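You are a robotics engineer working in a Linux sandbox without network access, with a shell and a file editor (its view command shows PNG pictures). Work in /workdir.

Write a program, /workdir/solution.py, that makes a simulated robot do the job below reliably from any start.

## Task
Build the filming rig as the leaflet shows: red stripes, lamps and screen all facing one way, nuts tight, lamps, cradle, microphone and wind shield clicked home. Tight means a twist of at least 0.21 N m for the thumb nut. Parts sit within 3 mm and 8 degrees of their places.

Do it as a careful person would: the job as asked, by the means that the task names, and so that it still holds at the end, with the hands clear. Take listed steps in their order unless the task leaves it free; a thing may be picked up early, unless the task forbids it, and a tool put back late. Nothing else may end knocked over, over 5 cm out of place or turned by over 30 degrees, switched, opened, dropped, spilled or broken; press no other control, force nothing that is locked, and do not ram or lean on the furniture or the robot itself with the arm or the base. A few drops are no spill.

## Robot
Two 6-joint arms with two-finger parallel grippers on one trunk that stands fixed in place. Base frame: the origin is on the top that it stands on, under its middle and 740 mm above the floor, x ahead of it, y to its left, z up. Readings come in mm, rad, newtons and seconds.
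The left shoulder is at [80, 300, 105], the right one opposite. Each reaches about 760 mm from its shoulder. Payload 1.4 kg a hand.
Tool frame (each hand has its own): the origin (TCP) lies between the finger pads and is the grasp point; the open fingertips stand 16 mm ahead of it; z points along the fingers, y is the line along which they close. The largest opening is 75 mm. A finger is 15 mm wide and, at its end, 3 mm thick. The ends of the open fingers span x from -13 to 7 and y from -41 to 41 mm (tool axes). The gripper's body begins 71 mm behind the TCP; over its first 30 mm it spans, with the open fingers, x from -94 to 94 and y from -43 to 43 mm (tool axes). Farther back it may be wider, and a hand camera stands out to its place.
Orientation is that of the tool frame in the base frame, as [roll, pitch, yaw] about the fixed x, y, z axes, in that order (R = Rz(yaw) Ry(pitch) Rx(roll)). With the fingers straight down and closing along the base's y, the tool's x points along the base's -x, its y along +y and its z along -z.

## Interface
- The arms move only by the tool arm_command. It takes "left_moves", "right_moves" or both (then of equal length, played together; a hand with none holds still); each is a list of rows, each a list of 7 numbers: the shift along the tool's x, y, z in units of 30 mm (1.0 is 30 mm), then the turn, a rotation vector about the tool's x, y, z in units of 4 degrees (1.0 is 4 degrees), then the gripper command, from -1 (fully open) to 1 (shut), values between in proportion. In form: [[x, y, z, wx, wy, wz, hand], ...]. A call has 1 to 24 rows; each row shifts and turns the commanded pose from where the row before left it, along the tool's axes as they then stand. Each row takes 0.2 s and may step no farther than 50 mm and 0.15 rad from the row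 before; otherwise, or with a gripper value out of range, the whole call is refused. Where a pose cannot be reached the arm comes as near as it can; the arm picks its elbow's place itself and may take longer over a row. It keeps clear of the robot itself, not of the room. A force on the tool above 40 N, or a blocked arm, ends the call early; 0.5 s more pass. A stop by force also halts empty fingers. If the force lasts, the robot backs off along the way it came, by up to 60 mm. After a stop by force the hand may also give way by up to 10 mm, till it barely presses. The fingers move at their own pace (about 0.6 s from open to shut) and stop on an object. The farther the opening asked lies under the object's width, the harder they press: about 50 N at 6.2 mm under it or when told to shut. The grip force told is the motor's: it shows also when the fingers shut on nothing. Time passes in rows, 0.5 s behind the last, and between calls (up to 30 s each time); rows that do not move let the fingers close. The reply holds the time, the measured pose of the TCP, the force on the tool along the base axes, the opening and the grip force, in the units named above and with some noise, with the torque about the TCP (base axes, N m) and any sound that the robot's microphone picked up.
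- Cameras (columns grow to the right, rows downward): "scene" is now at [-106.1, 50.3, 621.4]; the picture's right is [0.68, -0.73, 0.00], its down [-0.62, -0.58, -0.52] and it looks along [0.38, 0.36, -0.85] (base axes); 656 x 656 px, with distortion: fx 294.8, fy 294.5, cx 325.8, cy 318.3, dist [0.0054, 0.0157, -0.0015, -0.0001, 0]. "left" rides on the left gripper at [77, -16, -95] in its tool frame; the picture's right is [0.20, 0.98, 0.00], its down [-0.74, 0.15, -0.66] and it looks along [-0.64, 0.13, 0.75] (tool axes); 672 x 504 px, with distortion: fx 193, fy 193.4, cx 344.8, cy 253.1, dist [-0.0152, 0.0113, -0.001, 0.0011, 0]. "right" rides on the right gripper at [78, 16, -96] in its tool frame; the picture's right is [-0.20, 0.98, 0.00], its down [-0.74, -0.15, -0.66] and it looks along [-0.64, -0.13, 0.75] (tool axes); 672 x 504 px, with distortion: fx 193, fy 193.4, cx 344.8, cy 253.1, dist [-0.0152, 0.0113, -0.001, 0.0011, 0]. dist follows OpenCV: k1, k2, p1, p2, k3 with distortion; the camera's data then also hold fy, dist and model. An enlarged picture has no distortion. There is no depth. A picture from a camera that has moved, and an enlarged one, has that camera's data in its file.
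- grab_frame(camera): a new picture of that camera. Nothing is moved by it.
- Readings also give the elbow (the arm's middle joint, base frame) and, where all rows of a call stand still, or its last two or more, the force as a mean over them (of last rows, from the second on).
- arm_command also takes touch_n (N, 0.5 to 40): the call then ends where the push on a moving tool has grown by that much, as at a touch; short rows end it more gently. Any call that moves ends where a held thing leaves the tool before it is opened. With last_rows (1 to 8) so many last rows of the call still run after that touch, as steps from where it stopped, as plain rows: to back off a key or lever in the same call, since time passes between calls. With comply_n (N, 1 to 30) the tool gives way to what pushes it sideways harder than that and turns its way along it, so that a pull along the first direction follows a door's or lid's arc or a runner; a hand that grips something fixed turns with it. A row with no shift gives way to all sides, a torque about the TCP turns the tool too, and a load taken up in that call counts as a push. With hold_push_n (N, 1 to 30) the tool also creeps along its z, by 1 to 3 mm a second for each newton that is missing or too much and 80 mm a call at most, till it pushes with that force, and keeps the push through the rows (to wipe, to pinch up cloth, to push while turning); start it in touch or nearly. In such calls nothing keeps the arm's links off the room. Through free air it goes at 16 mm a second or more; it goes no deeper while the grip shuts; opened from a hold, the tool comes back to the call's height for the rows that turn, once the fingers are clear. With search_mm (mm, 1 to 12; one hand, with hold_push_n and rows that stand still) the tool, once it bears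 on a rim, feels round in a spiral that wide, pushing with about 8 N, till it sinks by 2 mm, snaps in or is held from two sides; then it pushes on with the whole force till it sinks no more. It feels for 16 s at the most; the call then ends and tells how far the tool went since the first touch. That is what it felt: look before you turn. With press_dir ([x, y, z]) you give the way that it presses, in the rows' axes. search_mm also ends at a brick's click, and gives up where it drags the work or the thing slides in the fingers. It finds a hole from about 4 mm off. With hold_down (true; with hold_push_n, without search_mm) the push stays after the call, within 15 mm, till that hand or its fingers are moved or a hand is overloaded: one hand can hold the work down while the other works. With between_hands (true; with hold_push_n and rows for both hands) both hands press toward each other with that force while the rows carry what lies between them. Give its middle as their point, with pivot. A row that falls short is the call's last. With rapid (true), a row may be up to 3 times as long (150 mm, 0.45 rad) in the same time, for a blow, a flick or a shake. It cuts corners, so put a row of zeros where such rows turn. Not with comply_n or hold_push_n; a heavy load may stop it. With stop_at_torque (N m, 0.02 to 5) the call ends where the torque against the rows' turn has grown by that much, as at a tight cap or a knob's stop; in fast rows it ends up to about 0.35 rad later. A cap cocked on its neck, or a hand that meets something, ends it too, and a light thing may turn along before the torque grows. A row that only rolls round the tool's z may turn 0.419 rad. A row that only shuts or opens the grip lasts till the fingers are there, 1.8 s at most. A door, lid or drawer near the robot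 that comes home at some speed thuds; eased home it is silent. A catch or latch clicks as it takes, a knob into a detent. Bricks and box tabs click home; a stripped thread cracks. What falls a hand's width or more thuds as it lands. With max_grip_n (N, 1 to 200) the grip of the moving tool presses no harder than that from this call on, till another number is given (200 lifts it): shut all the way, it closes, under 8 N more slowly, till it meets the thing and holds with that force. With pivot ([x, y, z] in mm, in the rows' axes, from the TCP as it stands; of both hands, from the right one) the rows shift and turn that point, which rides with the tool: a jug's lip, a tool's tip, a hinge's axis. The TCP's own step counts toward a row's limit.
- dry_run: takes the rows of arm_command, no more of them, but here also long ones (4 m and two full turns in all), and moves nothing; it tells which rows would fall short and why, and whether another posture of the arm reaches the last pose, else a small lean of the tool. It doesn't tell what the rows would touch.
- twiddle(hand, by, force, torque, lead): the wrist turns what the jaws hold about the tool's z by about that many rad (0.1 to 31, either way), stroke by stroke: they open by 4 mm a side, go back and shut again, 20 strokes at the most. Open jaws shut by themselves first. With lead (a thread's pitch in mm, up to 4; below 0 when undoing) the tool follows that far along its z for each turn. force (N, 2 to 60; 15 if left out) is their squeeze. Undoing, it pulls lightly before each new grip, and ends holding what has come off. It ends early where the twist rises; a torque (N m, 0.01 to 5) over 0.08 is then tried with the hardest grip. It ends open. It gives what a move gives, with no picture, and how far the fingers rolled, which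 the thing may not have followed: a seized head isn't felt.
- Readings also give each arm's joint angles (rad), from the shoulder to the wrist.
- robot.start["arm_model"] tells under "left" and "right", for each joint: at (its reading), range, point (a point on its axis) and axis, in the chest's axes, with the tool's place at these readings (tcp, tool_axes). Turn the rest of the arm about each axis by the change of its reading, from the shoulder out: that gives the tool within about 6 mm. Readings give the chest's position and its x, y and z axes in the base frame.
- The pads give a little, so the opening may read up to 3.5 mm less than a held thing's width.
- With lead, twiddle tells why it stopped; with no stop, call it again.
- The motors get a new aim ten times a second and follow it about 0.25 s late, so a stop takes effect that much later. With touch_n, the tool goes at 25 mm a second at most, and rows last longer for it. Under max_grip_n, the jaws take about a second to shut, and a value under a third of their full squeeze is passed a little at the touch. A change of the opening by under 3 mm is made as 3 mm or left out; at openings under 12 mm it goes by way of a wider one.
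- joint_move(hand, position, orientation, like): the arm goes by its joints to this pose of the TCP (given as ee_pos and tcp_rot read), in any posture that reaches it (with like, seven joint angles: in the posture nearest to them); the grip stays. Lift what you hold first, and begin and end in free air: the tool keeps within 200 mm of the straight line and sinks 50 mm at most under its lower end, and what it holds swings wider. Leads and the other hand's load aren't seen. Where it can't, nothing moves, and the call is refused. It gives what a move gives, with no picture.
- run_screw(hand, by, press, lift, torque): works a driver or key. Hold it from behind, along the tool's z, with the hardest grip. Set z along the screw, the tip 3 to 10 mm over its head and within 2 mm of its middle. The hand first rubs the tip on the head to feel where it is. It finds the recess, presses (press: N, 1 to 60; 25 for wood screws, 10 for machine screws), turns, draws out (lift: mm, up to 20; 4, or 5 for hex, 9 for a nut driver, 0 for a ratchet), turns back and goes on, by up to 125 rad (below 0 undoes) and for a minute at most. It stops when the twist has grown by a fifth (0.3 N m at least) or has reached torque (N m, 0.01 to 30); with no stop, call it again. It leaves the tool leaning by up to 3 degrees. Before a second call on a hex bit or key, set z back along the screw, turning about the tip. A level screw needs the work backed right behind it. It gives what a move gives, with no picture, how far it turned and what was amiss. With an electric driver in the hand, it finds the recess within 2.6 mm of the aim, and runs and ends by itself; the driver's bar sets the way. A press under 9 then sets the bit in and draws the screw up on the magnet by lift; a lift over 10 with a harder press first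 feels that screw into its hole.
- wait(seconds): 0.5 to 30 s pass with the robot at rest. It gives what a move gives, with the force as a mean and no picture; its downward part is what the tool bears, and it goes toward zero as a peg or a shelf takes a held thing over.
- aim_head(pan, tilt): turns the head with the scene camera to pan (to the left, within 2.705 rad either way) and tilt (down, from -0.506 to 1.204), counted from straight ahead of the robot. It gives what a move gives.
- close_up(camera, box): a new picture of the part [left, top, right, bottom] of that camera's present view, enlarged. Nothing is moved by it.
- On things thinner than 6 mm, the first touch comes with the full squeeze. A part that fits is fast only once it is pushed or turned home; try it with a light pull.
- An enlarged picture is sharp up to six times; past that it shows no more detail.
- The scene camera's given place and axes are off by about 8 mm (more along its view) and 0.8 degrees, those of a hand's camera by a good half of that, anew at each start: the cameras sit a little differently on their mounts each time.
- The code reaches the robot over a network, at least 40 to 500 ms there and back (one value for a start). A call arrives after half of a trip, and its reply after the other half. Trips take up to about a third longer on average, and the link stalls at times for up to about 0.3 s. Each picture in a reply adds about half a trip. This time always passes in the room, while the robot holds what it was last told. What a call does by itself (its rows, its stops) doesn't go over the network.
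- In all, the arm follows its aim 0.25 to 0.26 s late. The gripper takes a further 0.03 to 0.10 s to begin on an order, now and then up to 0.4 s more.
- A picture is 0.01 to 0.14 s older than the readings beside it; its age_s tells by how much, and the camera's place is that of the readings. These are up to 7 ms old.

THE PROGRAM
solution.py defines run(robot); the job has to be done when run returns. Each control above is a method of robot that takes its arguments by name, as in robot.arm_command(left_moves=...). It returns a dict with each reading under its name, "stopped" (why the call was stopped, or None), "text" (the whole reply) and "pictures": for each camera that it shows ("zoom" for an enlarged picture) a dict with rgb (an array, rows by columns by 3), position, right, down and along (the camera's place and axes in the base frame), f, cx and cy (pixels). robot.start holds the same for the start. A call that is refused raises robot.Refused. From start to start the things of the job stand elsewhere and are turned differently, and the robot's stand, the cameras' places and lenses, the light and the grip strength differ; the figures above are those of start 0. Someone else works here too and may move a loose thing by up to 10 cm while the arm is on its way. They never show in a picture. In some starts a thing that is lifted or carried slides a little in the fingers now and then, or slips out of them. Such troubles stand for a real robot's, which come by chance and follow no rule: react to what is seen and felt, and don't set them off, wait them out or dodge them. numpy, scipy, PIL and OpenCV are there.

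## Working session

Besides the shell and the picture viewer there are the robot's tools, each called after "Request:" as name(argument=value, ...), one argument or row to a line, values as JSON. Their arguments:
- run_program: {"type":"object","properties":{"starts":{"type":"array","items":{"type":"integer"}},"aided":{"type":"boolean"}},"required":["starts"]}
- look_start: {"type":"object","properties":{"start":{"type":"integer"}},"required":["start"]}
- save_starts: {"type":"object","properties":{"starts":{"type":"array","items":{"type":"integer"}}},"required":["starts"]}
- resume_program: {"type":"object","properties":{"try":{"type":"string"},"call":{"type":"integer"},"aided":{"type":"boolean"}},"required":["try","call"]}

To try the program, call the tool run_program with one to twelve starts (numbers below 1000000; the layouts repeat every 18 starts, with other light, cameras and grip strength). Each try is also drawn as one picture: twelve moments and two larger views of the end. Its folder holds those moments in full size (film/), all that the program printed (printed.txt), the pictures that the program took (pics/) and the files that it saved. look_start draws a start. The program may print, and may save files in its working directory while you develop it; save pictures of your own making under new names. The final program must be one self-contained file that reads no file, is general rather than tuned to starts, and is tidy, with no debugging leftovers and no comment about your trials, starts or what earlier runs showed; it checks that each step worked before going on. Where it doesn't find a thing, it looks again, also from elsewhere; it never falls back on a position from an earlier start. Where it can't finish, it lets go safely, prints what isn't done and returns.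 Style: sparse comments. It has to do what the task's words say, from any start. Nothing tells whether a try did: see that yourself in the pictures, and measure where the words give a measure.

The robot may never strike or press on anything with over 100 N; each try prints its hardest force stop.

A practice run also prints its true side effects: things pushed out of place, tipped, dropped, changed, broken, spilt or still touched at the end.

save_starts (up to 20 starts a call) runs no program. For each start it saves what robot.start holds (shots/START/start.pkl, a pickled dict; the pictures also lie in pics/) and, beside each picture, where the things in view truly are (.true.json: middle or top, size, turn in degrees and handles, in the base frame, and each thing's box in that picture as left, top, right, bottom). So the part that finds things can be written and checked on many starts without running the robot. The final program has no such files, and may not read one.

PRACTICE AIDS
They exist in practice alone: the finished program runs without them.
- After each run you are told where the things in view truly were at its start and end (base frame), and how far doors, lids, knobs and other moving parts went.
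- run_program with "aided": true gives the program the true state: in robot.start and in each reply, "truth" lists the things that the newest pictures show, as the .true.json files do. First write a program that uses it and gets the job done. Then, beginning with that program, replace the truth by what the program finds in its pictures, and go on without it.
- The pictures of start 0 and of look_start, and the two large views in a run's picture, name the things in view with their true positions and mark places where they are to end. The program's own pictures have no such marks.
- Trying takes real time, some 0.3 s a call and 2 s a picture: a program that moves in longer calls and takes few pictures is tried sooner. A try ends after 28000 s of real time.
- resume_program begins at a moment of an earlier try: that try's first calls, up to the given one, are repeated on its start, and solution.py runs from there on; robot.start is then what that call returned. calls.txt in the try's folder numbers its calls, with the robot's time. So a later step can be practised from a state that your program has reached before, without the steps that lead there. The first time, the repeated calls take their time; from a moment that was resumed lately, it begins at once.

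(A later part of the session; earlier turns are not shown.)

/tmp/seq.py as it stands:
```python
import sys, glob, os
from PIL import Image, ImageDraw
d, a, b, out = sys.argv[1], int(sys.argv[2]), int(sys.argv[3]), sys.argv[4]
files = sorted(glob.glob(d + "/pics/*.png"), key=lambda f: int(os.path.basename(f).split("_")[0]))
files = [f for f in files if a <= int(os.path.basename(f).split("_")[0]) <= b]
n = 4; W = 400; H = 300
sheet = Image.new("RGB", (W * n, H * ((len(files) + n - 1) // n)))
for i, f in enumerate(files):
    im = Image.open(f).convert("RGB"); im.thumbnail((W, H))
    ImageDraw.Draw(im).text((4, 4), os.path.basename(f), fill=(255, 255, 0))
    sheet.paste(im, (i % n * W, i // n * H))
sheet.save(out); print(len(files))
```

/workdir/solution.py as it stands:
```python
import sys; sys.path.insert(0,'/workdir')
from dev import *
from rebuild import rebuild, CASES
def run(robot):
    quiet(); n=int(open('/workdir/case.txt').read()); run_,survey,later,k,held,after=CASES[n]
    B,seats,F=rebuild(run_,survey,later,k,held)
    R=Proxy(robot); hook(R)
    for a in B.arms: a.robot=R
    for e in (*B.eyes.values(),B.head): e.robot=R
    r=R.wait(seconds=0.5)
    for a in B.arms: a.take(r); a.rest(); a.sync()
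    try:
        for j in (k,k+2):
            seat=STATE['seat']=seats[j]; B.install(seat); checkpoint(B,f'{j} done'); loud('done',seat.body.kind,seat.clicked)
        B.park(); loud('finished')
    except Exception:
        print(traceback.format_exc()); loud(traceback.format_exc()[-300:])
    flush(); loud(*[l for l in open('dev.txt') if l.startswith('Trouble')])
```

```bash
cd /workdir; grep -v "fit \|agreement" runs/041_start3006/dev.txt | cut -c1-190 | head -90; python3 /tmp/seq.py runs/041_start3006 0 1000 /tmp/r3006.png; echo 3013 > case.txt
```

```text
776 base 0.79 tray nan
783 base 0.67 tray 0.83
before 797_left 0.63 0.69 tcp in part [ 0.5 -0.3 50.8] tool z [ 0.3  0.  -0.9]
base 0.6 [260.4 392.9   0. ] -0.8 lamp 0.7013750177011044 [('base', True, 0), ('lamp tray', True, 0), ('phone tray', True, 0)]
  [5] t1237 set_in/approach/travel at [217. 258. 173.] F [ 1.  0. -0.] gap 53.2 49.7 OFF [-1.9  0.4 28.3] [0.2 0.3 0. ]
Trouble with the lamp: it has slid in the fingers.
  [9] t1244 rise/move/follow at [216. 258. 186.] F [ 0.  1. -3.] gap 53.2 49.8 OFF [34.6  0.3 33.8] [ -0.8 -50.5   0.2]
  [12] t1252 look_from_above/make_way/travel at [244. 605. 317.] F [ 0. -1. -2.] gap 52.9 48.6
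  [13] t1254 look_from_above/make_way/travel at [242. 597. 181.] F [2. 2. 1.] gap 52.9 48.6
  [16] t1261 calibrate_right/look_from_above/travel at [206. -83. 205.] F [2. 2. 2.] gap 75.0 0.1
  [20] t1268 calibrate_right/look_from_above/travel at [268.  10. 205.] F [-0. -1. -1.] gap 75.0 0.0
  [24] t1277 calibrate_right/look_from_above/travel at [251. 103. 206.] F [2. 5. 2.] gap 75.0 0.0
  [28] t1284 calibrate_right/look_from_above/travel at [185. 103. 206.] F [ 1. -1. -1.] gap 75.0 0.0
  [32] t1296 hand_over/make_way/travel at [ 411. -298.  148.] F [ 1. -0.  1.] gap 75.0 0.0
  [35] t1301 ready_hand/hand_over/travel at [247. 610. 314.] F [-1. -0. -3.] gap 52.9 48.7
  [37] t1309 ready_hand/hand_over/travel at [292.  42. 232.] F [2. 1. 1.] gap 52.9 49.2
  [41] t1317 ready_hand/hand_over/travel at [ 298. -108.  268.] F [ 1. -1.  1.] gap 70.0 0.1
  [44] t1321 settle/move/follow at [301. -70. 255.] F [ 0. -0.  0.] gap 70.0 0.0
  [47] t1324 settle/move/follow at [304. -46. 242.] F [-2. -1. -1.] gap 70.0 0.0
  [50] t1328 seize/move/follow at [308.   0. 231.] F [-0. -1. -1.] gap 70.0 0.0
  [53] t1331 settle/move/follow at [308.   3. 227.] F [-4. -1. -2.] gap 70.0 0.0
  [55] t1334 hand_over/seize/grip at [307.   4. 227.] F [-0. -1.  0.] gap 53.2 49.6
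  [56] t1336 ready_hand/hand_over/grip at [293.  39. 236.] F [-1.  0. -0.] gap 66.0 0.6
  [57] t1338 draw_back/move/follow at [282.  70. 239.] F [ 1. -1.  1.] gap 65.8 0.1
  [60] t1342 hand_over/make_way/travel at [281.  70. 258.] F [ 0.  0. -1.] gap 65.8 0.1
  [62] t1350 hand_over/make_way/travel at [241. 599. 182.] F [ 0. -1. -1.] gap 65.8 0.1
  [67] t1362 ready_hand/hand_over/travel at [332. -15. 179.] F [-0. -0.  0.] gap 53.2 49.6
  [71] t1368 ready_hand/hand_over/travel at [232. 580. 237.] F [1. 2. 3.] gap 69.9 0.1
  [73] t1374 ready_hand/hand_over/travel at [357. 109. 201.] F [-0.  1.  1.] gap 69.9 0.1
  [76] t1378 settle/move/follow at [353.  70. 186.] F [2. 2. 0.] gap 69.9 0.1
  [79] t1382 settle/move/follow at [350.  47. 179.] F [2. 1. 1.] gap 69.9 0.0
  [82] t1385 seize/move/follow at [345.  16. 168.] F [2. 1. 1.] gap 69.9 0.0
  [85] t1388 settle/move/follow at [345.  11. 169.] F [-0.  0.  0.] gap 69.9 0.0
  [87] t1390 settle/move/follow at [345.  13. 165.] F [-4. -1. -0.] gap 69.9 0.1
  [89] t1393 hand_over/seize/grip at [345.  12. 164.] F [0. 0. 2.] gap 53.5 49.8
  [90] t1394 ready_hand/hand_over/grip at [334. -13. 186.] F [-0.  0. -0.] gap 65.2 0.0
  [91] t1397 draw_back/move/follow at [311. -68. 204.] F [1. 1. 2.] gap 65.2 0.1
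  [94] t1402 hand_over/make_way/travel at [ 289. -121.  218.] F [0. 0. 0.] gap 65.2 0.1
  [95] t1407 hand_over/make_way/travel at [ 409. -298.  150.] F [-4.  0. -3.] gap 65.2 0.0
  [99] t1416 set_in/approach/travel at [224. 257. 204.] F [ 0.  0. -1.] gap 53.5 49.6 OFF [-1.1 -1.2 46.5] [-0.2  1.  -0.3]
  [100] t1417 set_in/approach/travel at [223. 258. 187.] F [ 0. -1. -0.] gap 53.5 50.0 OFF [-2.1 -0.1 28.9] [-0.   1.1 -0.1]
  [103] t1421 line_up/move/follow at [223. 258. 176.] F [0. 0. 0.] gap 53.5 49.9 OFF [-1.2  0.3 18.5] [ 0.   0.1 -0.3]
  [106] t1424 line_up/move/follow at [224. 258. 173.] F [-0.  1. -2.] gap 53.5 50.1 OFF [-0.5  0.2 15.8] [ 0.1  0.1 -0.1]
  [109] t1427 line_up/move/follow at [225. 258. 173.] F [ 0.  1. -0.] gap 53.5 50.2 OFF [ 0.6 -0.2 15.3] [-0.1 -0.2 -0.1]
  [111] t1430 lower/move/follow at [225. 258. 160.] F [ 0. -1.  1.] gap 53.5 49.7 OFF [0.1 0.3 2.6] [0.1 0.3 0.1]
  [112] t1432 set_in/move/follow at [224. 259. 159.] F [-2. -0. 16.] gap 53.5 50.3 OFF [-0.9  1.9  1.5] [0.6 0.2 0.2]
  [115] t1435 set_in/move/follow at [224. 258. 160.] F [ 0.  0. -0.] gap 53.5 49.8 OFF [-0.2 -0.1  2. ] [-0.  -0.2 -0.2]
  [116] t1436 set_in/let_go/grip at [224. 258. 160.] F [ 0. -0.  0.] gap 63.4 0.0
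  [117] t1438 rise/move/follow at [225. 257. 191.] F [-0.  0. -1.] gap 63.4 0.1
  [122] t1444 finish/press_on/travel at [214. 259. 194.] F [-1.  0. -1.] gap 63.4 0.1
  [125] t1448 finish/press_on/grip at [213. 257. 196.] F [-1.  1. -1.] gap 2.9 0.0
  [126] t1448 settle/move/follow at [213. 258. 190.] F [-0. -0.  2.] gap 2.9 0.1
  [128] t1451 press_on/move/follow at [213. 259. 184.] F [ 0. -1.  1.] gap 2.9 0.0
  [129] t1452 press_on/move/follow at [212. 259. 183.] F [1. 0. 7.] gap 2.9 0.0
  [130] t1453 press_on/move/follow at [212. 260. 183.] F [ 1. -1. 13.] gap 2.9 0.1
   [131] SOUND heard snap
  [131] t1454 press_on/move/follow at [211. 260. 180.] F [ 3.  1. 18.] gap 2.9 0.0 heard: snap
  [132] t1456 press_on/move/follow at [212. 258. 194.] F [ 0. -0. -1.] gap 2.9 0.0
  [133] t1458 rise/move/follow at [212. 258. 202.] F [-0.  1. -1.] gap 50.4 0.1
== [135] t=1459 10 done
done lamp True
  [137] t1466 pick/approach/travel at [225. 145.  87.] F [-0. -1.  1.] gap 50.4 0.0
  [140] t1469 pick/move/follow at [225. 143.  80.] F [ 0. -1.  1.] gap 50.4 0.1
  [143] t1472 seize/move/follow at [226. 143.  60.] F [-1.  0. -0.] gap 50.4 0.1
  [146] t1474 settle/move/follow at [225. 144.  55.] F [-0. -0.  2.] gap 50.4 0.1
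  [148] t1477 pick/seize/grip at [225. 144.  55.] F [-2.  2. -0.] gap 34.9 49.8
  [149] t1479 rise/move/follow at [225. 145.  88.] F [ 1.  1. -1.] gap 34.9 50.1
  [153] t1487 set_in/approach/travel at [200. 261. 236.] F [-0. -1.  1.] gap 34.9 49.9 OFF [ 0.7  2.1 56.7] [-0.1 -0.3  0.3]
  [156] t1491 line_up/move/follow at [199. 256. 224.] F [ 0.  1. -2.] gap 34.9 49.5 OFF [-0.6 -2.8 44.8] [-0.3  0.2 -0.4]
  [159] t1494 line_up/move/follow at [199. 257. 220.] F [-1. -0. -1.] gap 34.9 50.2 OFF [-0.4 -0.7 41.5] [0.1 0.3 0. ]
  [162] t1497 line_up/move/follow at [200. 258. 219.] F [-0. -1.  2.] gap 34.9 49.1 OFF [ 0.1  0.5 40.1] [0.2 0.2 0.1]
  [164] t1500 lower/move/follow at [198. 257. 208.] F [ 1. -0. -0.] gap 34.9 50.1 OFF [-1.5 -1.2 29.2] [-0.2 -0.  -0. ]
  [165] t1501 lower/move/follow at [199. 258. 197.] F [0. 0. 1.] gap 34.9 50.0 OFF [-0.2  0.2 18.3] [-0.  -0.3  0.2]
  [166] t1503 lower/move/follow at [199. 257. 189.] F [ 1. -0. -0.] gap 34.9 49.7 OFF [-0.5 -0.7 10.1] [-0.  -0.4  0.2]
  [167] t1504 set_in/move/follow at [199. 258. 189.] F [ 1. -1.  0.] gap 34.9 50.0 OFF [-0.6  0.1 10.1] [ 0.  -0.3  0.2]
  [168] t1505 set_in/let_go/grip at [199. 258. 189.] F [-0. -0.  0.] gap 45.9 0.0
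  [169] t1506 rise/move/follow at [200. 257. 207.] F [ 0.  1. -1.] gap 45.9 0.0
== [172] t=1508 12 done
done battery False
  [174] t1515 run/park/travel at [407. 301. 150.] F [-2.  0. -1.] gap 45.9 0.1
finished
Trouble with the lamp: it has slid in the fingers.

33
```

View /workdir/runs/041_start3006/film.png

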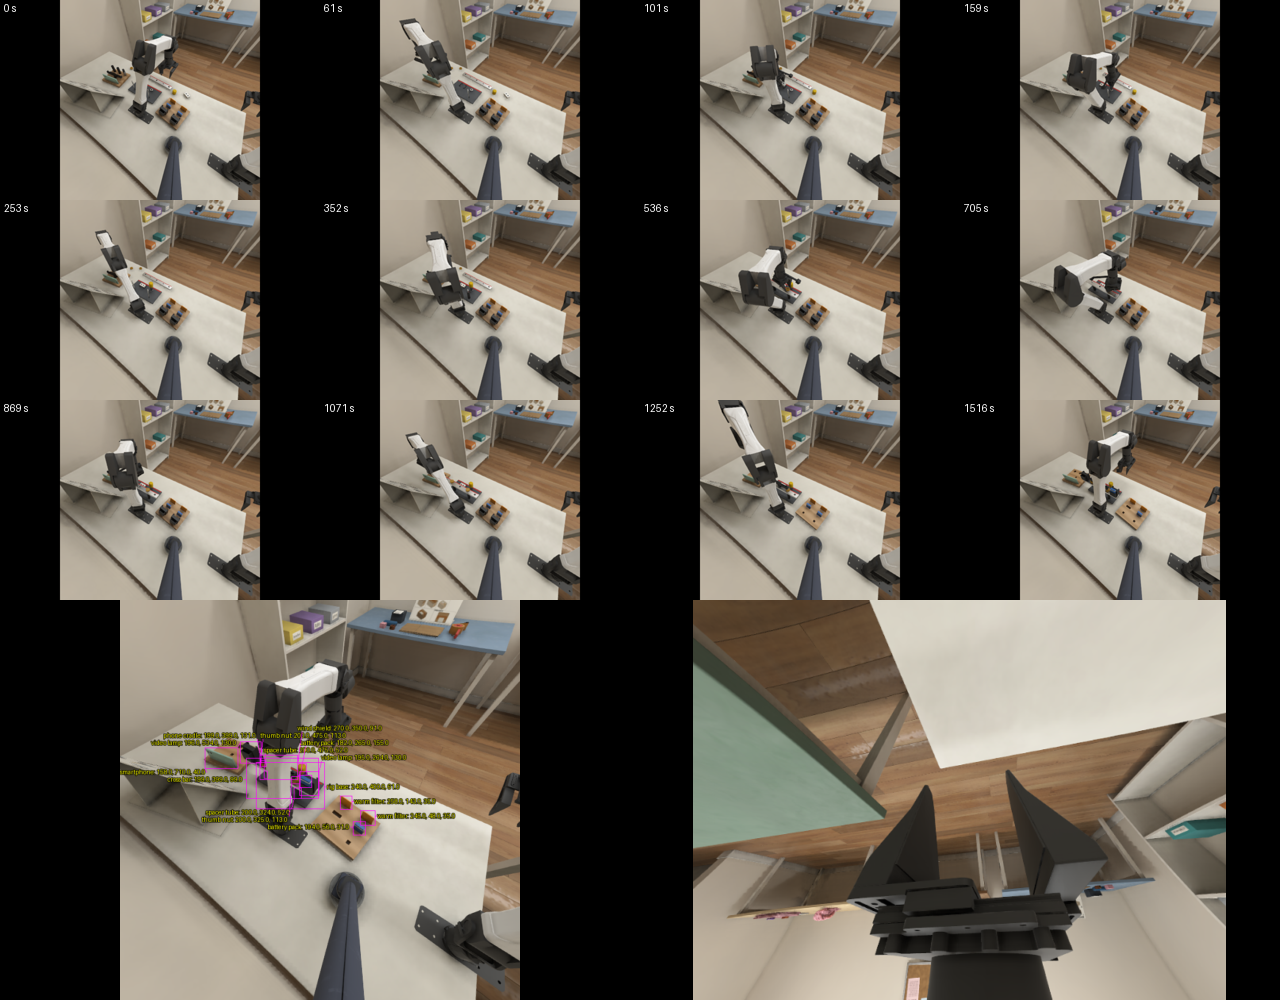

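Request:
resume_program(
  try="039_start3013",
  call=910,
)

```text
start 3013: the program ran to its end; ended at 1851 s after 170 calls; force stops 0; side effects: none; picture: runs/042_start3013/film.png
truly, at the start (base frame, mm): rig base middle [240.0, 300.0, 61.0], turned 90.0 degrees; cross bar middle [413.0, 324.0, 7.0], turned 78.0 degrees; spacer tube middle [270.0, 573.0, 44.0], turned 98.0 degrees; battery pack middle [235.0, -97.0, 31.0], turned 81.0 degrees; warm filter middle [285.0, -105.0, 35.0], turned 81.0 degrees; spacer tube middle [261.0, 635.0, 44.0], turned 98.0 degrees; battery pack middle [250.0, -2.0, 31.0], turned 81.0 degrees; warm filter middle [300.0, -10.0, 35.0], turned 81.0 degrees; smartphone middle [156.0, 556.0, 40.0], turned 98.0 degrees; shutter remote middle [392.0, -2.0, 9.0], turned 100.0 degrees; thumb nut middle [366.0, 522.0, 8.0], turned 80.0 degrees; video lamp middle [172.0, -87.0, 44.0], turned 81.0 degrees; thumb nut middle [436.0, 553.0, 8.0], turned 62.0 degrees; video lamp middle [187.0, 8.0, 44.0], turned 81.0 degrees; phone cradle middle [210.0, 564.0, 45.0], turned 98.0 degrees; stick microphone middle [279.0, 512.0, 49.0], turned 98.0 degrees
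truly, at the end (base frame, mm): rig base middle [240.0, 300.0, 61.0], turned 90.0 degrees; cross bar middle [199.0, 300.0, 99.0], turned 90.0 degrees; spacer tube middle [201.0, 225.0, 52.0], turned 45.0 degrees; battery pack middle [183.0, 435.0, 155.0], turned 90.0 degrees; warm filter middle [285.0, -105.0, 35.0], turned 81.0 degrees; spacer tube middle [200.0, 376.0, 52.0], turned 90.0 degrees; battery pack middle [250.0, -2.0, 31.0], turned 81.0 degrees; warm filter middle [300.0, -10.0, 35.0], turned 81.0 degrees; smartphone middle [156.0, 556.0, 40.0], turned 98.0 degrees; thumb nut middle [200.0, 225.0, 113.0], turned -18.0 degrees; video lamp middle [172.0, -87.0, 44.0], turned 81.0 degrees; thumb nut middle [200.0, 375.0, 113.0], turned -81.0 degrees; video lamp middle [195.0, 435.0, 130.0], turned 90.0 degrees; phone cradle middle [199.0, 300.0, 131.0], turned 90.0 degrees; stick microphone middle [270.0, 250.0, 55.0], turned 60.0 degrees; wind shield middle [270.0, 250.0, 91.0], turned 105.0 degrees
done lamp True
done battery False
finished
Trouble with the lamp: it has slid in the fingers.
```

```bash
cd /workdir && cp core.py old/core_043.py && cp -r src old/src_043 && cp old/core_039.py solution.py && for g in 036 037 039; do echo -n "$g: "; for d in runs/${g}_*; do tail -1 $d/calls.txt | awk '{printf "%d ",$2}'; done; echo; ls -ld --time-style=+%H:%M runs/${g}_*/calls.txt | awk '{printf "%s ",$6}'; echo; ls -ld --time-style=+%H:%M runs/${g}_*/solution.py | awk '{printf "%s ",$6}'; echo; done; ls -l --time-style=+%H:%M old/core_039.py old/core_036.py; ls -d runs/03[2-7]_* | tr '\n' ' '
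```

```text
036: 1649 1482 1565 1654 1635 1654 1801 1477 1546 1403 1631 1889 
00:00 00:00 00:00 00:00 00:00 00:00 00:00 00:00 00:00 00:00 00:00 00:00 
05:30 05:31 05:30 05:30 05:30 05:30 05:31 05:30 05:30 05:31 05:30 05:30 
037: 1458 1593 1788 1723 2404 1890 1616 1675 1552 1552 2465 1647 
00:00 00:00 00:00 00:00 00:00 00:00 00:00 00:00 00:00 00:00 00:00 00:00 
06:22 06:21 06:21 06:22 06:21 06:22 06:21 06:22 06:22 06:22 06:22 06:22 
039: 1792 1520 1826 1832 1586 2149 1758 2102 1615 1728 1466 1877 
00:00 00:00 00:00 00:00 00:00 00:00 00:00 00:00 00:00 00:00 00:00 00:00 
08:06 08:06 08:06 08:06 08:06 08:06 08:06 08:06 08:06 08:06 08:06 08:06 
-rw-r--r-- 1 agent agent 120304 05:29 old/core_036.py
-rw-r--r-- 1 agent agent 121590 08:04 old/core_039.py
runs/032_start1007 runs/033_start1007 runs/034_start1001 runs/035_start1007 runs/036_start2002 runs/036_start2003 runs/036_start2004 runs/036_start2005 runs/036_start2006 runs/036_start2007 runs/036_start2008 runs/036_start2009 runs/036_start2010 runs/036_start2011 runs/036_start2012 runs/036_start2013 runs/037_start2014 runs/037_start2015 runs/037_start2016 runs/037_start2017 runs/037_start2018 runs/037_start2019 runs/037_start2032 runs/037_start2033 runs/037_start2034 runs/037_start2035 runs/037_start2036 runs/037_start2037 
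```

```bash
cd /workdir && rm -f case.txt rebuild.py slide_t.py && for d in runs/039_*; do cmp solution.py $d/solution.py && echo -n "same "; done; echo; grep -n "^import\|^from" solution.py
```

```text
same same same same same same same same same same same same 
7:import re
8:from contextlib import contextmanager, suppress
9:from dataclasses import dataclass, replace
10:from functools import cache, partial
11:from itertools import pairwise, product
13:import cv2
14:import numpy as np
15:from scipy.linalg import block_diag
16:from scipy.spatial import ConvexHull
17:from scipy.spatial.transform import Rotation
```

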